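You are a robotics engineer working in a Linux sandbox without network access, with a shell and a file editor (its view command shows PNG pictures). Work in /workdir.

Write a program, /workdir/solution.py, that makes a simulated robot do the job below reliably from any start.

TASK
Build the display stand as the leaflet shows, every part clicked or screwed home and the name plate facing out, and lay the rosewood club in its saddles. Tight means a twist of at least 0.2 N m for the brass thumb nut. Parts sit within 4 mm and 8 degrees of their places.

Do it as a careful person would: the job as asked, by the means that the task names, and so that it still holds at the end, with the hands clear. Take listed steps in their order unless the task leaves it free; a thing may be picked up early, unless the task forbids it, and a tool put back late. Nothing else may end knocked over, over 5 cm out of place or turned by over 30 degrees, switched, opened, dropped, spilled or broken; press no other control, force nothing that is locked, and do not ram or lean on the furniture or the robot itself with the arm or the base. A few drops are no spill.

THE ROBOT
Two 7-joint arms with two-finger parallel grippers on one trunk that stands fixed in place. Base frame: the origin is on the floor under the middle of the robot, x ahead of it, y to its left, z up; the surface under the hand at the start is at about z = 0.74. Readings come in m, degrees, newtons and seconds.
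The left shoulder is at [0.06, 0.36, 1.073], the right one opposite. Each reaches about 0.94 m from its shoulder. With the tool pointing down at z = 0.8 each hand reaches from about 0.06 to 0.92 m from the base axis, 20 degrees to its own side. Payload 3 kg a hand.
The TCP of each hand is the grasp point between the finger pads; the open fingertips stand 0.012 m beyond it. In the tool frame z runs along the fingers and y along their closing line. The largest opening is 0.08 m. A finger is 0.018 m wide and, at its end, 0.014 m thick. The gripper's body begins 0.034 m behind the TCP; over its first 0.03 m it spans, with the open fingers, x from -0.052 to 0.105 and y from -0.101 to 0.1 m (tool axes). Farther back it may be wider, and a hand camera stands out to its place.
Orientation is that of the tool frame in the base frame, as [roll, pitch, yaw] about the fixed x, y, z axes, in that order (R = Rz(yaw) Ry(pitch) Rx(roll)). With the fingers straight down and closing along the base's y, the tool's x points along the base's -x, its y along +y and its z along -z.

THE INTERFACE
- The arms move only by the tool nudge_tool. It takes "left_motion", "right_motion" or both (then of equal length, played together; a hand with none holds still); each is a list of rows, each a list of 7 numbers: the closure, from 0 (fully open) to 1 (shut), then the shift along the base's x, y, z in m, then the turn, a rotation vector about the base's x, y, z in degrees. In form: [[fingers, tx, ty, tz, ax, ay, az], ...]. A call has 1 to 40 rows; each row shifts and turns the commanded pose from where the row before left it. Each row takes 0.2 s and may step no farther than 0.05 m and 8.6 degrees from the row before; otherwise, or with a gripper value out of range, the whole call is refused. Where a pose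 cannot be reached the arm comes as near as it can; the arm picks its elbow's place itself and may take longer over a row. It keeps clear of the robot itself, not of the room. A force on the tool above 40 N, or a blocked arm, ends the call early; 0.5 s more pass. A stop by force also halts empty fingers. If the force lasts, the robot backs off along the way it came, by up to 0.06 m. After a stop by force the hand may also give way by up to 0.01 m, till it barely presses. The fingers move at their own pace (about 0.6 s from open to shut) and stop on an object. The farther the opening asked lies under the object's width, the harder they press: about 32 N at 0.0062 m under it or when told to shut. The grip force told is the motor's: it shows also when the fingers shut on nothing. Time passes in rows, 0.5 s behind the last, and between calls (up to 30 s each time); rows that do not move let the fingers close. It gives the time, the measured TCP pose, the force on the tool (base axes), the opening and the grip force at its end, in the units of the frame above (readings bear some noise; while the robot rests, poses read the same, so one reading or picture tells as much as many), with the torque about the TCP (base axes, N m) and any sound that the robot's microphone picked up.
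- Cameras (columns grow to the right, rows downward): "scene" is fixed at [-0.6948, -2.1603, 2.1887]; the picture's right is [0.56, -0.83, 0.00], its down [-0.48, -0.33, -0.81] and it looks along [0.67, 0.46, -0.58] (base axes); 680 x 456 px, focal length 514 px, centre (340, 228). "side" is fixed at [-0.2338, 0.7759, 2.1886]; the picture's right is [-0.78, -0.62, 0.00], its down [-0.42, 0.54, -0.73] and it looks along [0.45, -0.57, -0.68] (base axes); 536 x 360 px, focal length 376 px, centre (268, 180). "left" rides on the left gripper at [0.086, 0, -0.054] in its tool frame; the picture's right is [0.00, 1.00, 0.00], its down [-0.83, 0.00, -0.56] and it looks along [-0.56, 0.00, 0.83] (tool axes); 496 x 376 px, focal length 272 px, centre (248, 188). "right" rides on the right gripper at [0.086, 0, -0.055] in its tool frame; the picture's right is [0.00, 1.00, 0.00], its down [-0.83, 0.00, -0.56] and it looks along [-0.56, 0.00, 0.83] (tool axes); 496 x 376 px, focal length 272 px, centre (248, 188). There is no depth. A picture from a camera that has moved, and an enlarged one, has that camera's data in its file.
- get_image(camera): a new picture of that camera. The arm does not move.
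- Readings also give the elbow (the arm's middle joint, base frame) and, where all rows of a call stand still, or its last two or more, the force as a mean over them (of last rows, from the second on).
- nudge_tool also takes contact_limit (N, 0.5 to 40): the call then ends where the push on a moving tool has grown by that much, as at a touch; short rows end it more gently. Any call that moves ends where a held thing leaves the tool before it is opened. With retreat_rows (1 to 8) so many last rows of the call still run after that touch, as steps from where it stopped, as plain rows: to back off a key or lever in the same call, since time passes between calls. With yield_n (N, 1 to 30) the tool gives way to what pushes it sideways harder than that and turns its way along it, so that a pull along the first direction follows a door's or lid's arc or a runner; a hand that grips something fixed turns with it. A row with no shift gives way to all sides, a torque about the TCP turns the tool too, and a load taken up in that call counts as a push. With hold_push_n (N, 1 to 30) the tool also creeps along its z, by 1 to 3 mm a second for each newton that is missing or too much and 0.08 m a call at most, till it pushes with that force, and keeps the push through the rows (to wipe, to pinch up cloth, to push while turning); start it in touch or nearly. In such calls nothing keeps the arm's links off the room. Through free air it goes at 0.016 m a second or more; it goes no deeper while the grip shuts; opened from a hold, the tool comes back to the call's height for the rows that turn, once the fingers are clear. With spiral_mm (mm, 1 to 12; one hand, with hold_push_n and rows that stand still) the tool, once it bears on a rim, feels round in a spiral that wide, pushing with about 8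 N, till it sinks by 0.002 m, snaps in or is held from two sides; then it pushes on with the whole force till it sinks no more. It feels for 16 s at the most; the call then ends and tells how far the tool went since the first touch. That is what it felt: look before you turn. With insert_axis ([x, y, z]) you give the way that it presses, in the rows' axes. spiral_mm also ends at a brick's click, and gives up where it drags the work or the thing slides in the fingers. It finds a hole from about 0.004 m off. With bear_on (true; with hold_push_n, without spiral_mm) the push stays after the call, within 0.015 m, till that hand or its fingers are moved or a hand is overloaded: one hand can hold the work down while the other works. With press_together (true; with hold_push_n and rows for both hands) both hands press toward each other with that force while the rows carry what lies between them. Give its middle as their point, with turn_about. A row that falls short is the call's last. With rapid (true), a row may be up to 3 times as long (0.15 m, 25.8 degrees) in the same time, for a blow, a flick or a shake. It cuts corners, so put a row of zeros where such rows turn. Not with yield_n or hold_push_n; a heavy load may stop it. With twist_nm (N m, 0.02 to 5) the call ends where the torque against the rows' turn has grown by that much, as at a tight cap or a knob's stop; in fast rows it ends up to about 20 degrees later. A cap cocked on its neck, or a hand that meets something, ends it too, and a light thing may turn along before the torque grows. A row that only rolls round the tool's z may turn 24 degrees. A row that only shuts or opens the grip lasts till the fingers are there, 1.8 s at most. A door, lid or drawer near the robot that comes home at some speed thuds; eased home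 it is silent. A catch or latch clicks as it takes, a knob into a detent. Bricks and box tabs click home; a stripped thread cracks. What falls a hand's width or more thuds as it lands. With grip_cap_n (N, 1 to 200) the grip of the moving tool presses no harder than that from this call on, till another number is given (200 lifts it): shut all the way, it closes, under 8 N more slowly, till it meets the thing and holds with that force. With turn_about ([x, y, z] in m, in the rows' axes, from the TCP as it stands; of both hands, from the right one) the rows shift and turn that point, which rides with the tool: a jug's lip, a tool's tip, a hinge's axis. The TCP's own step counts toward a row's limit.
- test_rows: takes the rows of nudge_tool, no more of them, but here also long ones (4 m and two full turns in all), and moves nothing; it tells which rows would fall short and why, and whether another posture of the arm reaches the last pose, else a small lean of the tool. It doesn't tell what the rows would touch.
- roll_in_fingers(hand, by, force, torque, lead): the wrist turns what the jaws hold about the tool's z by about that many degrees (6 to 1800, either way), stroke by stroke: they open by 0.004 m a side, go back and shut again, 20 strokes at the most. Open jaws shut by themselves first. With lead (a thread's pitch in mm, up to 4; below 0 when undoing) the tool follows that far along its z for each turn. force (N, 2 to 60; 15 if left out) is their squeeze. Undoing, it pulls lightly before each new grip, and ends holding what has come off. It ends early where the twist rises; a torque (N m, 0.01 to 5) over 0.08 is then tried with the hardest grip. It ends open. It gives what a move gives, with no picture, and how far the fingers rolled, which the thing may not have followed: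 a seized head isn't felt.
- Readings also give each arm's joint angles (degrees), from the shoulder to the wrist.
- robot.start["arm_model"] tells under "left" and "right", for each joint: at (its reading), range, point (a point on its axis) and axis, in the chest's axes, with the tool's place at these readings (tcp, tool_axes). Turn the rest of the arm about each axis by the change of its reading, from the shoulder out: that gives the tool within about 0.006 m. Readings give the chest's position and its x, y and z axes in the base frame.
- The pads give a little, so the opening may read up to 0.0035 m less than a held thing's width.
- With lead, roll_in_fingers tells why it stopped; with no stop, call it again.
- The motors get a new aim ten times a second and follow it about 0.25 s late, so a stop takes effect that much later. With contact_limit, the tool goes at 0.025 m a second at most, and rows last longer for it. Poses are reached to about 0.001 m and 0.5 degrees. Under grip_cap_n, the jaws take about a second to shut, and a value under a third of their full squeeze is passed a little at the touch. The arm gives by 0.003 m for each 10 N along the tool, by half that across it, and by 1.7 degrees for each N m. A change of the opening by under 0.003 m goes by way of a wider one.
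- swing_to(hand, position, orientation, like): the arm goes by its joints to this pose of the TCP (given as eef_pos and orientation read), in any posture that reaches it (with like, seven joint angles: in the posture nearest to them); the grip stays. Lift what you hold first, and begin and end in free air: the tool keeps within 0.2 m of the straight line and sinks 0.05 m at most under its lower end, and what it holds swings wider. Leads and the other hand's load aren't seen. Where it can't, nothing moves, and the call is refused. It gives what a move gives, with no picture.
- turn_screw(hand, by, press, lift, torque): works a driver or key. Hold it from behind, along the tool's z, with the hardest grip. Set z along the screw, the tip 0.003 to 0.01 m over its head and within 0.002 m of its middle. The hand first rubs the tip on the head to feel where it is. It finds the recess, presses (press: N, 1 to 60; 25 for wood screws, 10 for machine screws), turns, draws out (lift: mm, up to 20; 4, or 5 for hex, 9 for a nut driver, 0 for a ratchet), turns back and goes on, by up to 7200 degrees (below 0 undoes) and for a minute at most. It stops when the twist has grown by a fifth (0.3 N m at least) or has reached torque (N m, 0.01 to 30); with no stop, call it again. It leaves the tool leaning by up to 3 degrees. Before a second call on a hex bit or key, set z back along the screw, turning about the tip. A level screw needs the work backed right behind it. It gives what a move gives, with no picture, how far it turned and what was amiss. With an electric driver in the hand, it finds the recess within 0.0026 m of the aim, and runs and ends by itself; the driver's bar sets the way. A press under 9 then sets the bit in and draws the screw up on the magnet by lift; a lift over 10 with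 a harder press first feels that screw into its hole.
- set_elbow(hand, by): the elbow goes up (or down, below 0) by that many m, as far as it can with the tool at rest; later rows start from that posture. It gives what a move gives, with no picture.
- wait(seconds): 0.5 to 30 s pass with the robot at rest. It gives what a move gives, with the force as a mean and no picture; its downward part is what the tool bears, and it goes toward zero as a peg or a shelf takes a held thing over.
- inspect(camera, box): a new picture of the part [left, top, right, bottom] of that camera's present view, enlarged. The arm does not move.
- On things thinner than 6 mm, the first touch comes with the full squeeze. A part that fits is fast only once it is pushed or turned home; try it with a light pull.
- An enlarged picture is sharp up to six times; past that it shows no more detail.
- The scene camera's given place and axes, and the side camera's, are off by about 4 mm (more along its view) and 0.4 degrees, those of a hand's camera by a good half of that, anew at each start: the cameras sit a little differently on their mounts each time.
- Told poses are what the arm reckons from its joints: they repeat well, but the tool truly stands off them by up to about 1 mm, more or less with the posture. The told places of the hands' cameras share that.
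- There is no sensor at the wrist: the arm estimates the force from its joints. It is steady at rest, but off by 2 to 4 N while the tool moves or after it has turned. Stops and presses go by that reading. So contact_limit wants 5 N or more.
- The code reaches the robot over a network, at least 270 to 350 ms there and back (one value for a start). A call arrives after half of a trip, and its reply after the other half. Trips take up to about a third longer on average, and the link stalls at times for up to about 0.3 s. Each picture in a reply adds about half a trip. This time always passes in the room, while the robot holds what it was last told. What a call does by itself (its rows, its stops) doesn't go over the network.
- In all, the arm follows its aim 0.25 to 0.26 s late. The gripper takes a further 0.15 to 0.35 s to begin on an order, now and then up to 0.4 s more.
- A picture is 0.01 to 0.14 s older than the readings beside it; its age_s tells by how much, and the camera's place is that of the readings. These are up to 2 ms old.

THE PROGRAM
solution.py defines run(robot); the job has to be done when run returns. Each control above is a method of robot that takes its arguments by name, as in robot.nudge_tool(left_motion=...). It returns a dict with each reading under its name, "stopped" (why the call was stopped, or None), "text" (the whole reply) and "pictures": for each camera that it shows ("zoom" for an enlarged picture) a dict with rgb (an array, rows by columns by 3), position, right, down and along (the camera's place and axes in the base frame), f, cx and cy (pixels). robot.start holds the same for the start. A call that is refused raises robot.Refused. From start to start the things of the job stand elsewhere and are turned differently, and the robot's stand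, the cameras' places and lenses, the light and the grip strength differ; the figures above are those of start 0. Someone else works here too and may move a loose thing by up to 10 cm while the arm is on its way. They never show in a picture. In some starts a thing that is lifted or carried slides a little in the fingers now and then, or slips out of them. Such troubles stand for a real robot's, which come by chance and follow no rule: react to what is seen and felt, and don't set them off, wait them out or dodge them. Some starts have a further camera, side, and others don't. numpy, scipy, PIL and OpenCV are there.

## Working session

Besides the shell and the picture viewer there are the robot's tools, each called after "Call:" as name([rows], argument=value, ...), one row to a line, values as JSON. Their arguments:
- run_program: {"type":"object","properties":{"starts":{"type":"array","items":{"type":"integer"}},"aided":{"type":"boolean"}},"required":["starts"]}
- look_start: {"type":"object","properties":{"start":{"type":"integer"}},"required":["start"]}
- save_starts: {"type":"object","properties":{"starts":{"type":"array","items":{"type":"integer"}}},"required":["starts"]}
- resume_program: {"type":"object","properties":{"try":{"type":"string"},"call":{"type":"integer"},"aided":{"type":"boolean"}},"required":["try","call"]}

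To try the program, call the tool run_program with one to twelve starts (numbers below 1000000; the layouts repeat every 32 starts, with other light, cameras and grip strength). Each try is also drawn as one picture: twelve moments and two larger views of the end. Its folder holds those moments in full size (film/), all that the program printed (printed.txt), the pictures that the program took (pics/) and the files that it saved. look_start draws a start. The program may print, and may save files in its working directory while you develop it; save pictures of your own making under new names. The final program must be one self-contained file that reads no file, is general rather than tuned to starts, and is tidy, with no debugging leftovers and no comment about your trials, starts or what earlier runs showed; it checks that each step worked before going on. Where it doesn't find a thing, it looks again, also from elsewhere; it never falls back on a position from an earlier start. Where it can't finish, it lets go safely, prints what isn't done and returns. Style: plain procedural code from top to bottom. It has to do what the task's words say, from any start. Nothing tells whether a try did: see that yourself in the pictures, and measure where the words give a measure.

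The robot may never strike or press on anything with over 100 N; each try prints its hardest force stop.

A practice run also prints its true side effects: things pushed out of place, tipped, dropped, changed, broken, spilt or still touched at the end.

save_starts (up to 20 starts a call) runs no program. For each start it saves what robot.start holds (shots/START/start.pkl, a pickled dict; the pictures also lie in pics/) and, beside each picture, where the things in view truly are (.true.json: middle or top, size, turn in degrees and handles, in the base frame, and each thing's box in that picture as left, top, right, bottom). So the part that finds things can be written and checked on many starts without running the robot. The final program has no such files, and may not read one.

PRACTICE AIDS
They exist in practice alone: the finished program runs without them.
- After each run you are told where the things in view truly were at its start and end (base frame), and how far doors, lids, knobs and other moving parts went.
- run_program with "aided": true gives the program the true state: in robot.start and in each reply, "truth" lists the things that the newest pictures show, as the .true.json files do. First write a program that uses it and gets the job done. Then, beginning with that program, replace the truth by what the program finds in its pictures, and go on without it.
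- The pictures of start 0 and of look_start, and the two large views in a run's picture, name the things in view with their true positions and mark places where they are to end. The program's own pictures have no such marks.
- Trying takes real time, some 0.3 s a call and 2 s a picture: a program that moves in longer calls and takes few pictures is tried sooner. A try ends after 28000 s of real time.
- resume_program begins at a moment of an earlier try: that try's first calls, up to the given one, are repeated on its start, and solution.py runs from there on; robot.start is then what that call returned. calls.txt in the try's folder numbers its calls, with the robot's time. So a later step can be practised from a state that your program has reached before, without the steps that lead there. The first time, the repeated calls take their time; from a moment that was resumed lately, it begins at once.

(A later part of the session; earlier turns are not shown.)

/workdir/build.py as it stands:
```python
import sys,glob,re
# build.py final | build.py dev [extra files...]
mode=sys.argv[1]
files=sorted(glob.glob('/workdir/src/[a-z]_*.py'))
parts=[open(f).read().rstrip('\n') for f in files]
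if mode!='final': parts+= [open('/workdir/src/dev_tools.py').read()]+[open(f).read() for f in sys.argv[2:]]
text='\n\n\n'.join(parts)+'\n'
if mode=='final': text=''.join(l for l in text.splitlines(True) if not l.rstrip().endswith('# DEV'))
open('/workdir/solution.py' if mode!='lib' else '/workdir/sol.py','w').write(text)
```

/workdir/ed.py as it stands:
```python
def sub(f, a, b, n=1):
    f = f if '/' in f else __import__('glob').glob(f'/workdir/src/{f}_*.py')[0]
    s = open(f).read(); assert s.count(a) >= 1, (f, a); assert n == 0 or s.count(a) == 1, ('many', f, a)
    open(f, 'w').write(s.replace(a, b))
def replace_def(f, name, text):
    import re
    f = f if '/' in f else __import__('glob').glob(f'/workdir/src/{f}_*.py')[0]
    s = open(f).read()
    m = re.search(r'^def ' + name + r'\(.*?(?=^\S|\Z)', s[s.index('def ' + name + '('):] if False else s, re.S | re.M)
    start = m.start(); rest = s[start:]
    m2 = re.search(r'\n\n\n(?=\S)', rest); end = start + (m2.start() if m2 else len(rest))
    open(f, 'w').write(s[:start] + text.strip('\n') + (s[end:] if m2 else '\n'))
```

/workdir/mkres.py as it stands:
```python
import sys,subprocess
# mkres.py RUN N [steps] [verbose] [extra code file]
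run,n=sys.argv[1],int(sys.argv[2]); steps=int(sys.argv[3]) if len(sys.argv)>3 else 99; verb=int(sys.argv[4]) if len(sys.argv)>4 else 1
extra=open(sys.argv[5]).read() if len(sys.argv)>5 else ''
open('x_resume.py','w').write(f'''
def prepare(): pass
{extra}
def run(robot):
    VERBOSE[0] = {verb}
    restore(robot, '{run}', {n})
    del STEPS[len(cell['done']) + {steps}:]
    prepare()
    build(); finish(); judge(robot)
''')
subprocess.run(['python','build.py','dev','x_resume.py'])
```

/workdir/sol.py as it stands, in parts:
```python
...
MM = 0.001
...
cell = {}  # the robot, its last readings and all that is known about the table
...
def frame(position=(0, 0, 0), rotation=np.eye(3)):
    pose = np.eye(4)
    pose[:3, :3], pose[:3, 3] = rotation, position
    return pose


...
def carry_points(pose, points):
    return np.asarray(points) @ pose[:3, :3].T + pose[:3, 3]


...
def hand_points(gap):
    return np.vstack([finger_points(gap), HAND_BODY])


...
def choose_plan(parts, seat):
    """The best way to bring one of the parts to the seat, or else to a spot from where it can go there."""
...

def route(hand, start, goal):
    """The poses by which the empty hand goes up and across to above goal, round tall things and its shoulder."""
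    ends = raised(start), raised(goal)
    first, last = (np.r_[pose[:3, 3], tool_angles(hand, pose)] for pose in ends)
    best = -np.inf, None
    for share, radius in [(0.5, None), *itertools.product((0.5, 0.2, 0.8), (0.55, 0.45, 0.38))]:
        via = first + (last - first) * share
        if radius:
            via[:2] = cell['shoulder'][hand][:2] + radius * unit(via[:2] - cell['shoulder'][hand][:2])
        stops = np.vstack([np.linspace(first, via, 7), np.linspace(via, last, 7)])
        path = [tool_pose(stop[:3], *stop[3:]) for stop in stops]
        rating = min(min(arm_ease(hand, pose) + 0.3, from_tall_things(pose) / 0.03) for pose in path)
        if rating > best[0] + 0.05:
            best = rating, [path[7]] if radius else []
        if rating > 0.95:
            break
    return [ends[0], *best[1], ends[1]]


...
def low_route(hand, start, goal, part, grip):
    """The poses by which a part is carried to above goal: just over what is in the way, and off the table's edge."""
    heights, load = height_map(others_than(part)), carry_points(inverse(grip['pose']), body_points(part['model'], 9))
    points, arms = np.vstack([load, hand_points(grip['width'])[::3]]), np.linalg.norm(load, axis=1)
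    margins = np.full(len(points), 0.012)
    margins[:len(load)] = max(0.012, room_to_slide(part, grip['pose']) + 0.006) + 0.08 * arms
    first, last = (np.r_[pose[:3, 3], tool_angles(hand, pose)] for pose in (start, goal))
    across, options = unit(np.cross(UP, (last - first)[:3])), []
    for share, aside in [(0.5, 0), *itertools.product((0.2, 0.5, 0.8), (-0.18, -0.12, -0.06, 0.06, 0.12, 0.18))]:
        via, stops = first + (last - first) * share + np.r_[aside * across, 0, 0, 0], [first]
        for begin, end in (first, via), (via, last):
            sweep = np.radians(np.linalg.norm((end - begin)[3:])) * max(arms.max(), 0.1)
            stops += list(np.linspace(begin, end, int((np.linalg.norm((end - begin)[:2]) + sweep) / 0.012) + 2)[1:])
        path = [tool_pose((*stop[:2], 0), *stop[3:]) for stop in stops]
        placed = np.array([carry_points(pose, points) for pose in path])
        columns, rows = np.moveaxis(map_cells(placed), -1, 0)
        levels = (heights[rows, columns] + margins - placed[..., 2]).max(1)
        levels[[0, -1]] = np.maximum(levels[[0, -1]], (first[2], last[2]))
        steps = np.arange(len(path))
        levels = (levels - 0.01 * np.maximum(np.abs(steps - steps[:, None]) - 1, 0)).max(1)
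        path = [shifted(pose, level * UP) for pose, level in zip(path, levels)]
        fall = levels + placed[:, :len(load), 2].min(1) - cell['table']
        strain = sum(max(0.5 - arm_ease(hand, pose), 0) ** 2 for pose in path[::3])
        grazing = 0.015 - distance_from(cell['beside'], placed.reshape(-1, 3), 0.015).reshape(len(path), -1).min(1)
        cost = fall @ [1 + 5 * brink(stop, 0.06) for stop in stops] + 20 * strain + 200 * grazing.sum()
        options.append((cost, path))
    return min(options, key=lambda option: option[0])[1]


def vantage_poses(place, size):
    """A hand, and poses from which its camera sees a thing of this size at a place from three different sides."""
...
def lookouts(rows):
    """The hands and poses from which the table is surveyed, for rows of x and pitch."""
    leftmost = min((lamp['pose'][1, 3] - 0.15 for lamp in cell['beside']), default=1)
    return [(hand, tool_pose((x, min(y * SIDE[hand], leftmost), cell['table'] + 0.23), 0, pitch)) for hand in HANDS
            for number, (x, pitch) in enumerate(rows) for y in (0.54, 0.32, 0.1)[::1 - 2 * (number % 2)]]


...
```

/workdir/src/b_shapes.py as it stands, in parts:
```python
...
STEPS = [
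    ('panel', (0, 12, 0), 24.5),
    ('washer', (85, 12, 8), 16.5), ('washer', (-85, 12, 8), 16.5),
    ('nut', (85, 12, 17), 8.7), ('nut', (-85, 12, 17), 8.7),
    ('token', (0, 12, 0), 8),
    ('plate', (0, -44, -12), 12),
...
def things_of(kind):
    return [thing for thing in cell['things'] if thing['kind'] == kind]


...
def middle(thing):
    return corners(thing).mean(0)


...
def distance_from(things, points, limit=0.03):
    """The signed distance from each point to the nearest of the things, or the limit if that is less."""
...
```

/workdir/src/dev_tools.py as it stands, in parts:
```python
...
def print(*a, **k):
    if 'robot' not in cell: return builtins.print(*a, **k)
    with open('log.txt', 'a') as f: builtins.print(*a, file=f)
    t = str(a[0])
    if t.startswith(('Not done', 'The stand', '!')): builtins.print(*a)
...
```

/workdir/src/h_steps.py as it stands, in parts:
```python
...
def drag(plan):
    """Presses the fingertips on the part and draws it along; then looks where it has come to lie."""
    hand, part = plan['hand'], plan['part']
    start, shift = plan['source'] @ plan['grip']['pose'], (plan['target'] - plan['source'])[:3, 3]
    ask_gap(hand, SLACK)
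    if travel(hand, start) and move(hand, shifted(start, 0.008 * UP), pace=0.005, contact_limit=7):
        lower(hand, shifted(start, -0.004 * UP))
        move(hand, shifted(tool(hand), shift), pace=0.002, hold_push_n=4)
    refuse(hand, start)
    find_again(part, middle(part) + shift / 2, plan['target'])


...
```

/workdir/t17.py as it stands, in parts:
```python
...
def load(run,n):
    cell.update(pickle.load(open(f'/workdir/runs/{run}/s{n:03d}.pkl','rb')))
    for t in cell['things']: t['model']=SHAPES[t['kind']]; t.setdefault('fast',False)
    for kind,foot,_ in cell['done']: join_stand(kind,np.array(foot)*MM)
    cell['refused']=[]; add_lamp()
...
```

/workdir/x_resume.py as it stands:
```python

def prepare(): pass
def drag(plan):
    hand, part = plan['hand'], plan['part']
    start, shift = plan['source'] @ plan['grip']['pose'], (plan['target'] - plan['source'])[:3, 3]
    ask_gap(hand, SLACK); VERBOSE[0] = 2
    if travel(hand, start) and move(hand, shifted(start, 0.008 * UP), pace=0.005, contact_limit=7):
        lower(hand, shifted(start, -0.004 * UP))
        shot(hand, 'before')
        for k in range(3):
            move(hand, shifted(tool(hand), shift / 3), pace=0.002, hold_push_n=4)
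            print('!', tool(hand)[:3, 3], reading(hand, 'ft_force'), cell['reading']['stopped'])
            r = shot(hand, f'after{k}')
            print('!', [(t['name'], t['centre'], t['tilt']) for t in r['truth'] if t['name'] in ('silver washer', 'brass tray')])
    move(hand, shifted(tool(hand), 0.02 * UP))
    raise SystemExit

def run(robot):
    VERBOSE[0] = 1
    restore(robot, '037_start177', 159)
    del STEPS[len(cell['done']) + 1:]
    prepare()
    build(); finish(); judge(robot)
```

View /workdir/m.png

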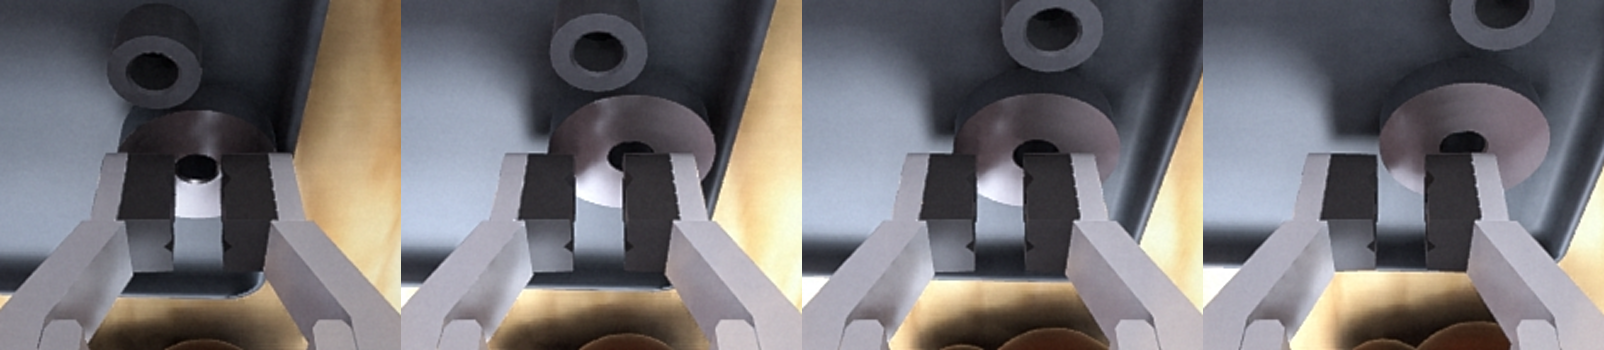

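```bash
cd /workdir && sed -i 's/pace=0.002, hold_push_n=4)/pace=0.002, hold_push_n=7)/' src/h_steps.py && python mkres.py 037_start177 159 1 1 && cat > t37.py <<'E'
from t17 import *
import time
for run in ['037_start172','034_start161']:
    import glob
    fs=sorted(glob.glob(f'runs/{run}/s*.pkl'))
    for f in fs[-9:]:
        load(run,int(f.split('/s')[-1][:-4])); kind,foot,_=STEPS[len(cell['done'])]
        if not things_of(kind): continue
        t=time.time(); home=cell['stand']['pose']@frame(np.array(foot)*MM)
        p=choose_plan(things_of(kind),home)
        if not p: print(kind,'none'); continue
        g=p['grip']; way=low_route(p['hand'],p['source']@g['pose'],p['target']@g['pose'],p['part'],g)
        d=lambda way:round(min(distance_from(cell['beside'],carry_points(q,hand_points(0.04)),0.2).min() for q in way),3)
        h,vp=vantage_poses(middle(p['part']),0.07)
        print(run,kind,p['hand'],p['aim'],round(p['cost'],2),p['source'][:2,3],d(way),h,len(vp),d(vp),round(time.time()-t,1))
    print([p[:2,3] for h,p in lookouts([(0.76,-5)])])
E
python build.py lib; python t37.py; python mkres.py 037_start177 159 1 1
```

```text
037_start172 nut left seat 0.0 [ 0.4943 -0.1035] 0.2 left 3 0.2 1.4
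037_start172 token left seat 0.0 [0.6703 0.5069] 0.118 left 3 0.072 1.1
037_start172 plate left seat 0.0 [0.5433 0.3522] 0.2 left 3 0.2 0.8
037_start172 plate left seat 0.0 [0.5434 0.3518] 0.2 left 3 0.2 0.7
037_start172 concho right seat 0.0 [ 0.4872 -0.5041] 0.2 right 3 0.2 1.3
037_start172 concho right seat 0.0 [ 0.7314 -0.4235] 0.2 right 3 0.2 0.8
037_start172 slim pillar left seat 0.12 [0.8433 0.5018] 0.036 left 3 0.153 0.5
037_start172 stout pillar left table 0.52 [0.7732 0.3175] 0.2 left 2 0.038 0.7
[array([0.76 , 0.512]), array([0.76, 0.32]), array([0.76, 0.1 ]), array([ 0.76, -0.54]), array([ 0.76, -0.32]), array([ 0.76, -0.1 ])]
034_start161 slim pillar left seat 0.51 [0.8832 0.2293] 0.2 left 3 0.163 0.4
034_start161 stout pillar left table 0.59 [0.8247 0.146 ] 0.2 left 1 0.101 0.6
034_start161 stout pillar right seat 0.0 [ 0.4942 -0.2052] 0.2 left 2 0.2 0.5
034_start161 small saddle left seat 0.0 [0.6529 0.4442] 0.122 left 3 0.103 0.5
034_start161 large saddle left table 1.14 [0.6677 0.2785] 0.2 left 3 0.188 0.8
034_start161 large saddle right seat 0.0 [ 0.4943 -0.1496] 0.2 right 3 0.2 0.5
034_start161 club right seat 0.3 [ 0.5464 -0.0665] 0.2 right 3 0.2 0.7
034_start161 club right seat 0.27 [ 0.5463 -0.0661] 0.2 right 3 0.2 0.4
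034_start161 club right seat 0.11 [ 0.7274 -0.0418] 0.2 right 3 0.2 0.5
[array([0.76, 0.46]), array([0.76, 0.32]), array([0.76, 0.1 ]), array([ 0.76, -0.54]), array([ 0.76, -0.32]), array([ 0.76, -0.1 ])]
```

Call:
resume_program(try="037_start177", call=159, aided=true)

```text
start 177: the program ran to its end; ended at 921 s after 171 calls; force stops 3, the hardest at 40 N; side effects: none; picture: runs/040_start177/film.png
truly, at the start (base frame, m): walnut plinth middle [0.668, 0.043, 0.764], turned -84.0 degrees; red leather panel middle [0.633, -0.28, 0.755], turned 0.0 degrees; wooden token middle [0.423, 0.42, 0.751], turned 93.0 degrees; silver washer middle [0.482, -0.253, 0.748], turned 164.0 degrees; name plate middle [0.493, 0.402, 0.764], turned -90.0 degrees; silver washer middle [0.864, -0.296, 0.744], turned -21.0 degrees; rosewood club middle [0.496, 0.047, 0.774], turned -89.0 degrees; slim pillar middle [0.544, 0.356, 0.781], turned -83.0 degrees; silver concho middle [0.789, -0.463, 0.753], turned 8.0 degrees; stout pillar middle [0.876, 0.328, 0.777], turned -9.0 degrees; small saddle middle [0.7, 0.536, 0.752], turned -53.0 degrees; large saddle middle [0.623, 0.37, 0.756], turned -90.0 degrees; brass tray middle [0.608, -0.322, 0.747], turned -90.0 degrees; pillar tray middle [0.608, 0.402, 0.748], turned -90.0 degrees
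truly, at the end (base frame, m): walnut plinth middle [0.668, 0.043, 0.764], turned -84.0 degrees; red leather panel middle [0.68, 0.044, 0.768], turned 96.0 degrees; wooden token middle [0.423, 0.42, 0.751], turned 93.0 degrees; silver washer middle [0.672, 0.128, 0.776], turned 42.0 degrees; name plate middle [0.493, 0.402, 0.764], turned -90.0 degrees; silver washer middle [0.69, -0.041, 0.776], turned 45.0 degrees; rosewood club middle [0.496, 0.047, 0.774], turned -89.0 degrees; slim pillar middle [0.544, 0.356, 0.781], turned -83.0 degrees; brass thumb nut middle [0.454, -0.474, 0.748], turned 148.0 degrees; brass thumb nut middle [0.427, -0.389, 0.748], turned -4.0 degrees; stout pillar middle [0.876, 0.328, 0.777], turned -9.0 degrees; small saddle middle [0.7, 0.536, 0.752], turned -53.0 degrees; silver concho middle [0.418, -0.311, 0.753], turned -57.0 degrees; large saddle middle [0.623, 0.37, 0.756], turned -90.0 degrees; pillar tray middle [0.608, 0.402, 0.748], turned -90.0 degrees
truly, parts that move: brown carton left bottom flap turns from 90 (shut) to 0 (open) degrees: 0 at the start, 0 to 0 on the way, 0 at the end
! examine washer [ 0.5006 -0.2857] (array([ 0.4881, -0.2926,  0.7521]), 179)
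! examine washer [ 0.5031 -0.2926] (array([ 0.4953, -0.2911,  0.7521]), 179)
! examine washer [ 0.5082 -0.2986] (array([ 0.4997, -0.2937,  0.7519]), 179)
! examine washer [ 0.5126 -0.3012] (array([ 0.501 , -0.2936,  0.752 ]), 180)
! examine washer [ 0.5541 -0.5138] (array([ 0.5543, -0.5135,  0.748 ]), 180)
! SLIPPED washer 278 [0.7232 0.4172 0.7911] 0.0
! examine washer [0.7264 0.4182] (array([0.7338, 0.412 , 0.7436]), 1)
! examine washer [0.7337 0.4119] (array([0.7337, 0.4118, 0.7437]), 0)
! examine washer [0.7087 0.4118] (array([0.7053, 0.4114, 0.7443]), 0)
The stand is built and the club is on it.
! JUDGE ['nut off [ 319.4 -296.8  -41. ] tilt 0 spin 0', 'nut off [ 489.4 -296.8  -41. ] tilt 0 spin 0', 'token off [-400.5 -216.3  -24. ] tilt 0 spin 177.0', 'plate off [-375.3  -92.5   -8. ] tilt 0 spin -6.0', 'concho off [ 215.9 -243.6  -14.6] tilt 0 spin 0', 'concho off [ 435.9 -243.6  -14.6] tilt 0 spin 0', 'slim pillar off [-149.2 -102.6   -8. ] tilt 0 spin 1.0', 'stout pillar off [-436.7  224.7  -12. ] tilt 0 spin 75.0', 'small saddle off [-312.    71.4  -79.2] tilt 0 spin 31.0', 'large saddle off [-504.9  -22.6  -75.2] tilt 0 spin -6.0', 'club off [   0.8 -178.8  -91.1] tilt 0 spin -5.0']
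```

```bash
cd /workdir && grep -v "recognise\|carry\|snapshot\|look washer\|held washer\|stand plinth" runs/040_start177/log.txt | head -50 | cut -c1-330
```

```text
STEP washer (-85, 12, 8) 396.2 23:47:30
  plan right drag 0.5 [ 0.4876 -0.2932  0.7522] [90.  0. -0.] [ 0.5136 -0.2782  0.7522] [90.  0. -0.] 179
    #164 422.4 47:54 nudge r contac=6 [ 487.4 -293.5  765.3] F [-0.5  1.8 -1.8] gap 10.0 | stopped in row 6 (right hand): TOUCH
    #165 423.9 47:55 nudge r hold_p=7 [ 490.  -292.2  765.5] F [-1.5  0.7  2.5] gap 10.0 | stopped in row 4 (right hand): the force on the tool passed its limit at 40 N (the readings are from after the stop)
! examine washer [ 0.5006 -0.2857] (array([ 0.4881, -0.2926,  0.7521]), 179)
  plan right drag 0.5 [ 0.4881 -0.2926  0.7521] [60. -0.  0.] [ 0.5181 -0.2926  0.7521] [60. -0.  0.] 179
    #176 466.5 48:31 nudge r contac=6 [ 487.9 -292.1  765.5] F [ 0.2 -1.6  0. ] gap 9.3 | stopped in row 6 (right hand): TOUCH
        truth silver washer [0.495, -0.291, 0.748] yaw -107.0 tilt 180
! examine washer [ 0.5031 -0.2926] (array([ 0.4953, -0.2911,  0.7521]), 179)
  plan right drag 0.5 [ 0.4953 -0.2911  0.7521] [60.  0. -0.] [ 0.5212 -0.3061  0.7521] [60.  0. -0.] 179
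    #188 519.0 49:20 nudge r contac=6 [ 495.4 -290.8  765.5] F [-0.5  0.7  2.5] gap 8.8 | stopped in row 7 (right hand): TOUCH
    #189 521.6 49:23 nudge r hold_p=7 [ 507.8 -298.8  765.4] F [-1.2  0.3  2.4] gap 8.8 | stopped in row 9 (right hand): the force on the tool passed its limit at 40 N (the readings are from after the stop)
        truth silver washer [0.5, -0.294, 0.748] yaw -107.0 tilt 180
! examine washer [ 0.5082 -0.2986] (array([ 0.4997, -0.2937,  0.7519]), 179)
  plan right drag 0.5 [ 0.4997 -0.2937  0.7519] [120.  -0.   0.] [ 0.5257 -0.3087  0.7519] [120.  -0.   0.] 179
    #200 575.5 50:10 nudge r contac=6 [ 499.6 -294.4  765.4] F [ 0.2  0.7 -0.5] gap 8.6 | stopped in row 7 (right hand): TOUCH
    #201 576.9 50:11 nudge r hold_p=7 [ 502.3 -294.4  765.6] F [ 1.1  0.2 -2. ] gap 8.6 | stopped in row 4 (right hand): the force on the tool passed its limit at 40 N (the readings are from after the stop)
! examine washer [ 0.5126 -0.3012] (array([ 0.501 , -0.2936,  0.752 ]), 180)
  plan right other hand 1.27 [ 0.501  -0.2936  0.752 ] [30. 10.  0.] [ 0.4197 -0.0044  1.0398] [224. -56. -66.] 87
    #221 630.1 50:46 nudge r  [599.3 -90.  866.4] F [ 2.1 -2.1 -1.9] gap 34.3 | right hand out of reach, approached as far as the arm can: row 2 (row 2: joint 6 at its end (1 is at the shoulder); short by 0.003 m and 1.0 degrees)
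    short [ 0.1793 -0.0797 -0.1738] [ 32.1551 -27.9387  76.6485] [ 2.1 -2.1 -1.9]
    #227 650.8 51:01 nudge r contac=6 [ 553.1 -514.6  755.1] F [-0.5 -0.5  1.9] gap 34.3 | stopped in row 7 (right hand): TOUCH
! examine washer [ 0.5541 -0.5138] (array([ 0.5543, -0.5135,  0.748 ]), 180)
    test right 38 right hand would fall short: row 29 (row 29: joint 2, 5 at its end (1 is at the shoulder); short by 0.023 m and 8.0 degrees; another posture of the arm reaches the last pose)
  plan right other hand 0.16 [ 0.5543 -0.5135  0.748 ] [33.  0. -0.] [ 0.42   -0.0044  1.04  ] [213. -49. -75.] 90
    #267 769.9 52:28 nudge l  [589.6 176.8 856.7] F [-0.5 -0.9 -0.1] gap 34.4 | left hand out of reach, approached as far as the arm can: row 32 (row 32: joint 6 at its end (1 is at the shoulder); short by 0.004 m and 1.0 degrees)
    #268 770.9 52:29 nudge l  [587.1 178.8 857.3] F [-0.6 -2.4 -0.7] gap 34.4 | left hand out of reach, approached as far as the arm can: row 1 (row 1: joint 6 at its end (1 is at the shoulder); short by 0.005 m and 2.0 degrees)
    #269 771.9 52:30 nudge l  [585.3 183.2 857.7] F [-0.6 -1.3  0.5] gap 34.4 | left hand out of reach, approached as far as the arm can: row 1 (row 1: joint 6 at its end (1 is at the shoulder); short by 0.003 m and 1.0 degrees)
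    short [ 0.1144 -0.4014  0.0837] [ 2.6714 68.0073 81.4381] [-0.6 -1.3  0.5]
    #271 774.5 52:32 nudge l  [588.2 190.1 872.6] F [-1.3 -1.2 -0.8] gap 34.4 | left hand out of reach, approached as far as the arm can: row 2 (row 2: joint 6 at its end (1 is at the shoulder); short by 0.009 m and 3.0 degrees)
    #272 775.5 52:33 nudge l  [587.9 194.9 873.1] F [-1.8 -1.8 -0.1] gap 34.4 | left hand out of reach, approached as far as the arm can: row 1 (row 1: joint 6 at its end (1 is at the shoulder); short by 0.003 m and 1.0 degrees)
    short [-0.1561 -0.4252  0.0991] [-16.595   69.8539 105.1352] [-1.8 -1.8 -0.1]
    #274 783.1 52:39 nudge l  [744.1 379.5 795.6] F [-1.2 -2.  -0.1] gap 34.1 | left hand out of reach, approached as far as the arm can: row 28 (row 28: joint 1, 3 at its end (1 is at the shoulder); short by 0.009 m and 2.0 degrees)
    #275 785.0 52:41 nudge l  [713.3 402.3 796.8] F [ 0.9 -2.1 -1. ] gap 34.1 | left hand out of reach, approached as far as the arm can: row 5 (row 5: joint 1, 3 at its end (1 is at the shoulder); short by 0.007 m and 3.0 degrees)
    short [ 0.1585 -0.1401  0.0228] [-2.7246 28.8259 31.513 ] [ 0.9 -2.1 -1. ]
    #277 787.8 52:43 nudge l  [723.  418.3 791.1] F [-0.5 -1.4 -0.7] gap 0.0 | stopped in row 4 (left hand): the held thing left the tool
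    short [-0.0914 -0.1379  0.0171] [ 17.8114  19.6985 -51.1923] [-0.5 -1.4 -0.7]
! SLIPPED washer 278 [0.7232 0.4172 0.7911] 0.0
        truth silver washer [0.734, 0.412, 0.748] yaw 13.0 tilt 0
        truth red dubbin tin [0.671, 0.332, 0.469] yaw -90.0 tilt 0
! examine washer [0.7264 0.4182] (array([0.7338, 0.412 , 0.7436]), 1)
! examine washer [0.7337 0.4119] (array([0.7337, 0.4118, 0.7437]), 0)
  plan left drag 1.8 [0.7337 0.4118 0.7437] [-90.   0.  -0.] [0.6837 0.4118 0.7437] [-90.   0.  -0.] 0
    #297 850.6 53:29 nudge l contac=6 [733.7 411.8 765.3] F [-0.6 -0.5  0.3] gap 8.4 | stopped in row 8 (left hand): TOUCH
        truth silver washer [0.705, 0.411, 0.748] yaw 13.0 tilt 0
! examine washer [0.7087 0.4118] (array([0.7053, 0.4114, 0.7443]), 0)
  plan left seat 0.0 [0.7053 0.4114 0.7443] [-102.   -0.    0.] [0.6715 0.1282 0.7712] [-69.   0.  -0.] 0
    #320 909.6 54:20 nudge l contac=6 [671.6 129.4 784.7] F [-1.  -0.8 -0.5] gap 34.8 | stopped in row 12 (left hand): TOUCH
    lowered [0.6 0.  0.5]
    #321 911.5 54:24 nudge l contac=14 [671.7 129.3 784.3] F [0.8 0.6 0.1] gap 34.8 | stopped in row 5 (left hand): TOUCH
```

```bash
cd /workdir && cat > e4.py <<'E'
from ed import *
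sub('f', """def route(hand, start, goal):""", """def stop_between(first, last, share):
    \"\"\"A place, yaw, pitch and roll on the way; a tool that tilts far does its turning at the more upright end.\"\"\"
    via = first + (last - first) * share
    upright, tilted = sorted((first, last), key=lambda stop: np.hypot(*stop[4:]))
    if np.hypot(*tilted[4:]) > np.hypot(*upright[4:]) + 35:
        via[3:] = tilted[3], *upright[4:]
    return via


def route(hand, start, goal):""")
sub('f', """        via = first + (last - first) * share
        if radius:""", """        via = stop_between(first, last, share)
        if radius:""")
sub('f', "best = rating, [path[7]] if radius else []", "best = rating, path[7]")
sub('f', "return [ends[0], *best[1], ends[1]]", "return [ends[0], best[1], ends[1]]")
sub('f', "via, stops = first + (last - first) * share + np.r_[aside * across, 0, 0, 0], [first]", "via, stops = stop_between(first, last, share) + np.r_[aside * across, 0, 0, 0], [first]")
E
python e4.py; grep -n "snapshot" runs/040_start177/log.txt; head -3 runs/040_start177/calls.txt; tail -2 runs/040_start177/calls.txt; python - <<'E'
import pickle
s=pickle.load(open('/workdir/shots/0/start.pkl','rb'))
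print([j['range'] for j in (s['arm_model']['left']['joints'] if isinstance(s['arm_model']['left'],dict) and 'joints' in s['arm_model']['left'] else [])] or s['arm_model']['left'])
E
```

```text
2:   snapshot 159 
8:   snapshot 171 
14:   snapshot 183 
21:   snapshot 195 
27:   snapshot 207 
40:   snapshot 235 
71:   snapshot 284 
74:   snapshot 290 
80:   snapshot 304 
1 2.9 s nudge_tool
2 6.2 s nudge_tool
3 9.2 s nudge_tool
329 920.6 s get_image
330 921.1 s get_image
{'at': [20.56, -2.0, 5.83, 126.6, 0.21, 55.36, 26.21], 'range': [[-164.0, 164.0], [-99.0, 99.0], [-164.0, 164.0], [6.0, 174.0], [-164.0, 164.0], [-33.0, 179.0], [-209.0, 119.0]], 'point': [[0.06, 0.36, 0.0], [0.06, 0.36, 0.0], [0.0497, 0.3639, 0.3158], [0.1235, 0.3272, 0.3187], [0.4489, 0.1664, 0.1685], [0.4489, 0.1664, 0.1685], [0.5279, 0.1275, 0.0615]], 'axis': [[0.0, 0.0, -1.0], [0.3511, 0.9363, 0.0], [0.0327, -0.0123, -0.9994], [0.4444, 0.8958, 0.0035], [-0.7382, 0.364, 0.5679], [0.4426, 0.8967, 0.0006], [-0.0008, -0.0003, 1.0]], 'slides': [False, False, False, False, False, False, False], 'tcp': [0.5279, 0.1275, -0.0385], 'tool_axes': [[-1.0, 0.0009, -0.0008], [0.0009, 1.0, 0.0003], [0.0008, 0.0003, -1.0]]}
```

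```bash
cd /workdir && python mkres.py 040_start177 207 1 1
```

```text
(no output)
```

Call:
resume_program(try="040_start177", call=207, aided=true)

```text
start 177: the program ran to its end; ended at 845 s after 99 calls; force stops 3, the hardest at 40 N; side effects: none; picture: runs/041_start177/film.png
truly, at the start (base frame, m): walnut plinth middle [0.668, 0.043, 0.764], turned -84.0 degrees; red leather panel middle [0.633, -0.28, 0.755], turned 0.0 degrees; wooden token middle [0.423, 0.42, 0.751], turned 93.0 degrees; silver washer middle [0.482, -0.253, 0.748], turned 164.0 degrees; name plate middle [0.493, 0.402, 0.764], turned -90.0 degrees; silver washer middle [0.864, -0.296, 0.744], turned -21.0 degrees; rosewood club middle [0.496, 0.047, 0.774], turned -89.0 degrees; slim pillar middle [0.544, 0.356, 0.781], turned -83.0 degrees; silver concho middle [0.789, -0.463, 0.753], turned 8.0 degrees; stout pillar middle [0.876, 0.328, 0.777], turned -9.0 degrees; small saddle middle [0.7, 0.536, 0.752], turned -53.0 degrees; large saddle middle [0.623, 0.37, 0.756], turned -90.0 degrees; brass tray middle [0.608, -0.322, 0.747], turned -90.0 degrees; pillar tray middle [0.608, 0.402, 0.748], turned -90.0 degrees
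truly, at the end (base frame, m): walnut plinth middle [0.668, 0.043, 0.764], turned -84.0 degrees; red leather panel middle [0.68, 0.044, 0.768], turned 96.0 degrees; wooden token middle [0.423, 0.42, 0.751], turned 93.0 degrees; silver washer middle [0.672, 0.128, 0.776], turned 6.0 degrees; name plate middle [0.493, 0.402, 0.764], turned -90.0 degrees; silver washer middle [0.69, -0.041, 0.776], turned 45.0 degrees; rosewood club middle [0.496, 0.047, 0.774], turned -89.0 degrees; slim pillar middle [0.544, 0.356, 0.781], turned -83.0 degrees; brass thumb nut middle [0.454, -0.474, 0.748], turned 148.0 degrees; brass thumb nut middle [0.427, -0.389, 0.748], turned -4.0 degrees; stout pillar middle [0.876, 0.328, 0.777], turned -9.0 degrees; small saddle middle [0.7, 0.536, 0.752], turned -53.0 degrees; silver concho middle [0.418, -0.311, 0.753], turned -57.0 degrees; large saddle middle [0.623, 0.37, 0.756], turned -90.0 degrees; pillar tray middle [0.608, 0.402, 0.748], turned -90.0 degrees
truly, parts that move: brown carton left bottom flap turns from 90 (shut) to 0 (open) degrees: 0 at the start, 0 to 0 on the way, 0 at the end
! SLIPPED washer 257 [0.5156 0.5597 0.7738] 0.0
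! examine washer [0.5155 0.5589] (array([0.4792, 0.5815, 0.7402]), 0)
! SLIPPED washer 273 [0.4788 0.5815 0.7735] 0.0
! examine washer [0.4786 0.5815] (array([0.479 , 0.5811, 0.74  ]), 0)
The stand is built and the club is on it.
! JUDGE ['nut off [ 319.4 -296.8  -41. ] tilt 0 spin 0', 'nut off [ 489.4 -296.8  -41. ] tilt 0 spin 0', 'token off [-400.5 -216.3  -24. ] tilt 0 spin 177.0', 'plate off [-375.3  -92.5   -8. ] tilt 0 spin -6.0', 'concho off [ 215.9 -243.6  -14.6] tilt 0 spin 0', 'concho off [ 435.9 -243.6  -14.6] tilt 0 spin 0', 'slim pillar off [-149.2 -102.6   -8. ] tilt 0 spin 1.0', 'stout pillar off [-436.7  224.7  -12. ] tilt 0 spin 75.0', 'small saddle off [-312.    71.4  -79.2] tilt 0 spin 31.0', 'large saddle off [-504.9  -22.6  -75.2] tilt 0 spin -6.0', 'club off [   0.8 -178.8  -91.1] tilt 0 spin -5.0']
```

```bash
cd /workdir && grep -v "recognise\|snapshot\|look washer\|stand plinth" runs/041_start177/log.txt | head -34 | cut -c1-260
```

```text
STEP washer (-85, 12, 8) 594.1 23:57:47
  plan right other hand 1.27 [ 0.501  -0.2936  0.752 ] [30. 10.  0.] [ 0.4197 -0.0044  1.0398] [224. -56. -66.] 87
      held washer v79 share 0.96 rating 0.96 moved [-0.6  0.7 -0.3] [-0.5  0.2  0. ]
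    carry 84 heights [60, 58, 73, 113, 113, 113, 113, 93, 93, 91, 58, 70, 70, 70, 72, 80, 120, 160, 200, 240, 280]
      held washer v80 share 0.79 rating 0.79 moved [ 1.6 -1.   0.7] [0.5 0.5 0. ]
      held washer v81 share 0.79 rating 0.79 moved [-0.1 -0.   0.3] [ 0.4  0.5 -0. ]
      held washer v82 share 0.78 rating 0.78 moved [-0.2 -0.1 -0. ] [ 0.2  0.2 -0. ]
    carry 95 heights [299, 269, 229, 189, 149, 109, 69, 55, 52, 52, 52, 52, 52, 52, 85, 105, 105, 105, 75, 72, 72, 58, 37, 34]
        truth red dubbin tin [0.671, 0.332, 0.469] yaw -90.0 tilt 0
      held washer v83 share 0.78 rating 0.78 moved [-0.   0.  -0.1] [0.1 0.  0. ]
    #242 710.9 59:12 nudge l contac=6 [469.7 584.9 752.3] F [-0.1  0.6  1.7] gap 34.4 | stopped in row 8 (left hand): TOUCH
  plan left seat 0.0 [0.4699 0.5849 0.74  ] [-15.  -0.   0.] [0.6715 0.1282 0.7712] [-69.   0.  -0.] 0
        truth silver washer [0.47, 0.585, 0.744] yaw 61.0 tilt 0
    carry 61 heights [34, 34, 34, 40, 40, 41, 44, 44, 44, 44, 44, 52, 52, 52, 75, 75]
    #256 739.0 59:25 nudge l  [515.7 559.1 774. ] F [-0.7  0.  -0.3] gap 0.0 | stopped in row 7 (left hand): the held thing left the tool
    short [-0.1561  0.4309 -0.0409] [ -0.3058   0.2451 -49.6193] [-0.7  0.  -0.3]
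! SLIPPED washer 257 [0.5156 0.5597 0.7738] 0.0
        truth silver washer [0.479, 0.581, 0.744] yaw 59.0 tilt 0
! examine washer [0.5155 0.5589] (array([0.4792, 0.5815, 0.7402]), 0)
  plan left seat 0.0 [0.4792 0.5815 0.7402] [-15.  -0.   0.] [0.6715 0.1282 0.7712] [-69.   0.  -0.] 0
    carry 61 heights [34, 34, 37, 40, 40, 40, 44, 44, 44, 44, 48, 52, 52, 52, 75, 75]
    #272 776.0 59:45 nudge l  [478.9 581.5 773.5] F [-1.9  0.1 -1.4] gap 0.0 | stopped in row 3 (left hand): the held thing left the tool
    short [-0.1928  0.4535 -0.0414] [ -0.5595   0.3597 -54.0979] [-1.9  0.1 -1.4]
! SLIPPED washer 273 [0.4788 0.5815 0.7735] 0.0
! examine washer [0.4786 0.5815] (array([0.479 , 0.5811, 0.74  ]), 0)
  plan left seat 0.0 [0.479  0.5811 0.74  ] [-15.   0.   0.] [0.6715 0.1282 0.7712] [-69.   0.  -0.] 0
    carry 61 heights [34, 34, 37, 40, 40, 40, 44, 44, 44, 44, 44, 52, 52, 52, 75, 75]
      held washer v96 share 0.79 rating 0.79 moved [-0.1  0.1  0.2] [-0.2 -0.3 -0. ]
      held washer v98 share 0.88 rating 0.88 moved [-0.  -0.1 -0. ] [-0.  -0.1 -0. ]
    #296 832.4 00:19 nudge l contac=6 [671.6 130.  784.6] F [-2.4 -0.6  0.6] gap 34.4 | stopped in row 12 (left hand): TOUCH
    lowered [0.9 0.9 0.4]
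    #297 834.5 00:23 nudge l contac=14 [671.8 129.4 784.2] F [ 1.8  0.3 -0.7] gap 34.4 | stopped in row 6 (left hand): TOUCH
    pressed [ 1.1  0.3 -0. ]
        truth silver washer [0.672, 0.128, 0.776] yaw 6.0 tilt 0
```

```bash
cd /workdir && python build.py final && python lint.py 2>&1 | tail; wc -l solution.py; awk 'length>120' solution.py | head; grep -n "DEV\|pickle\|open(\|time\.\|print(" solution.py; python -c "import solution"; cp solution.py final_v1.py; cp -r src src_v9
```

```text
unused local .best_move part
unused local .best_move targets
unused local .loose_grips level
unused local .toppling_plans hand
unused local .dragging_plan top
unused local .lookouts rows
unused local .lookouts leftmost
unused local .run chest
unused globals ['run']
long lines []
2108 solution.py
2086:        print('The robot refused:', refusal)
2108:    print('Not done: ' + ', '.join(left) if left else 'The stand is built and the club is on it.')
```

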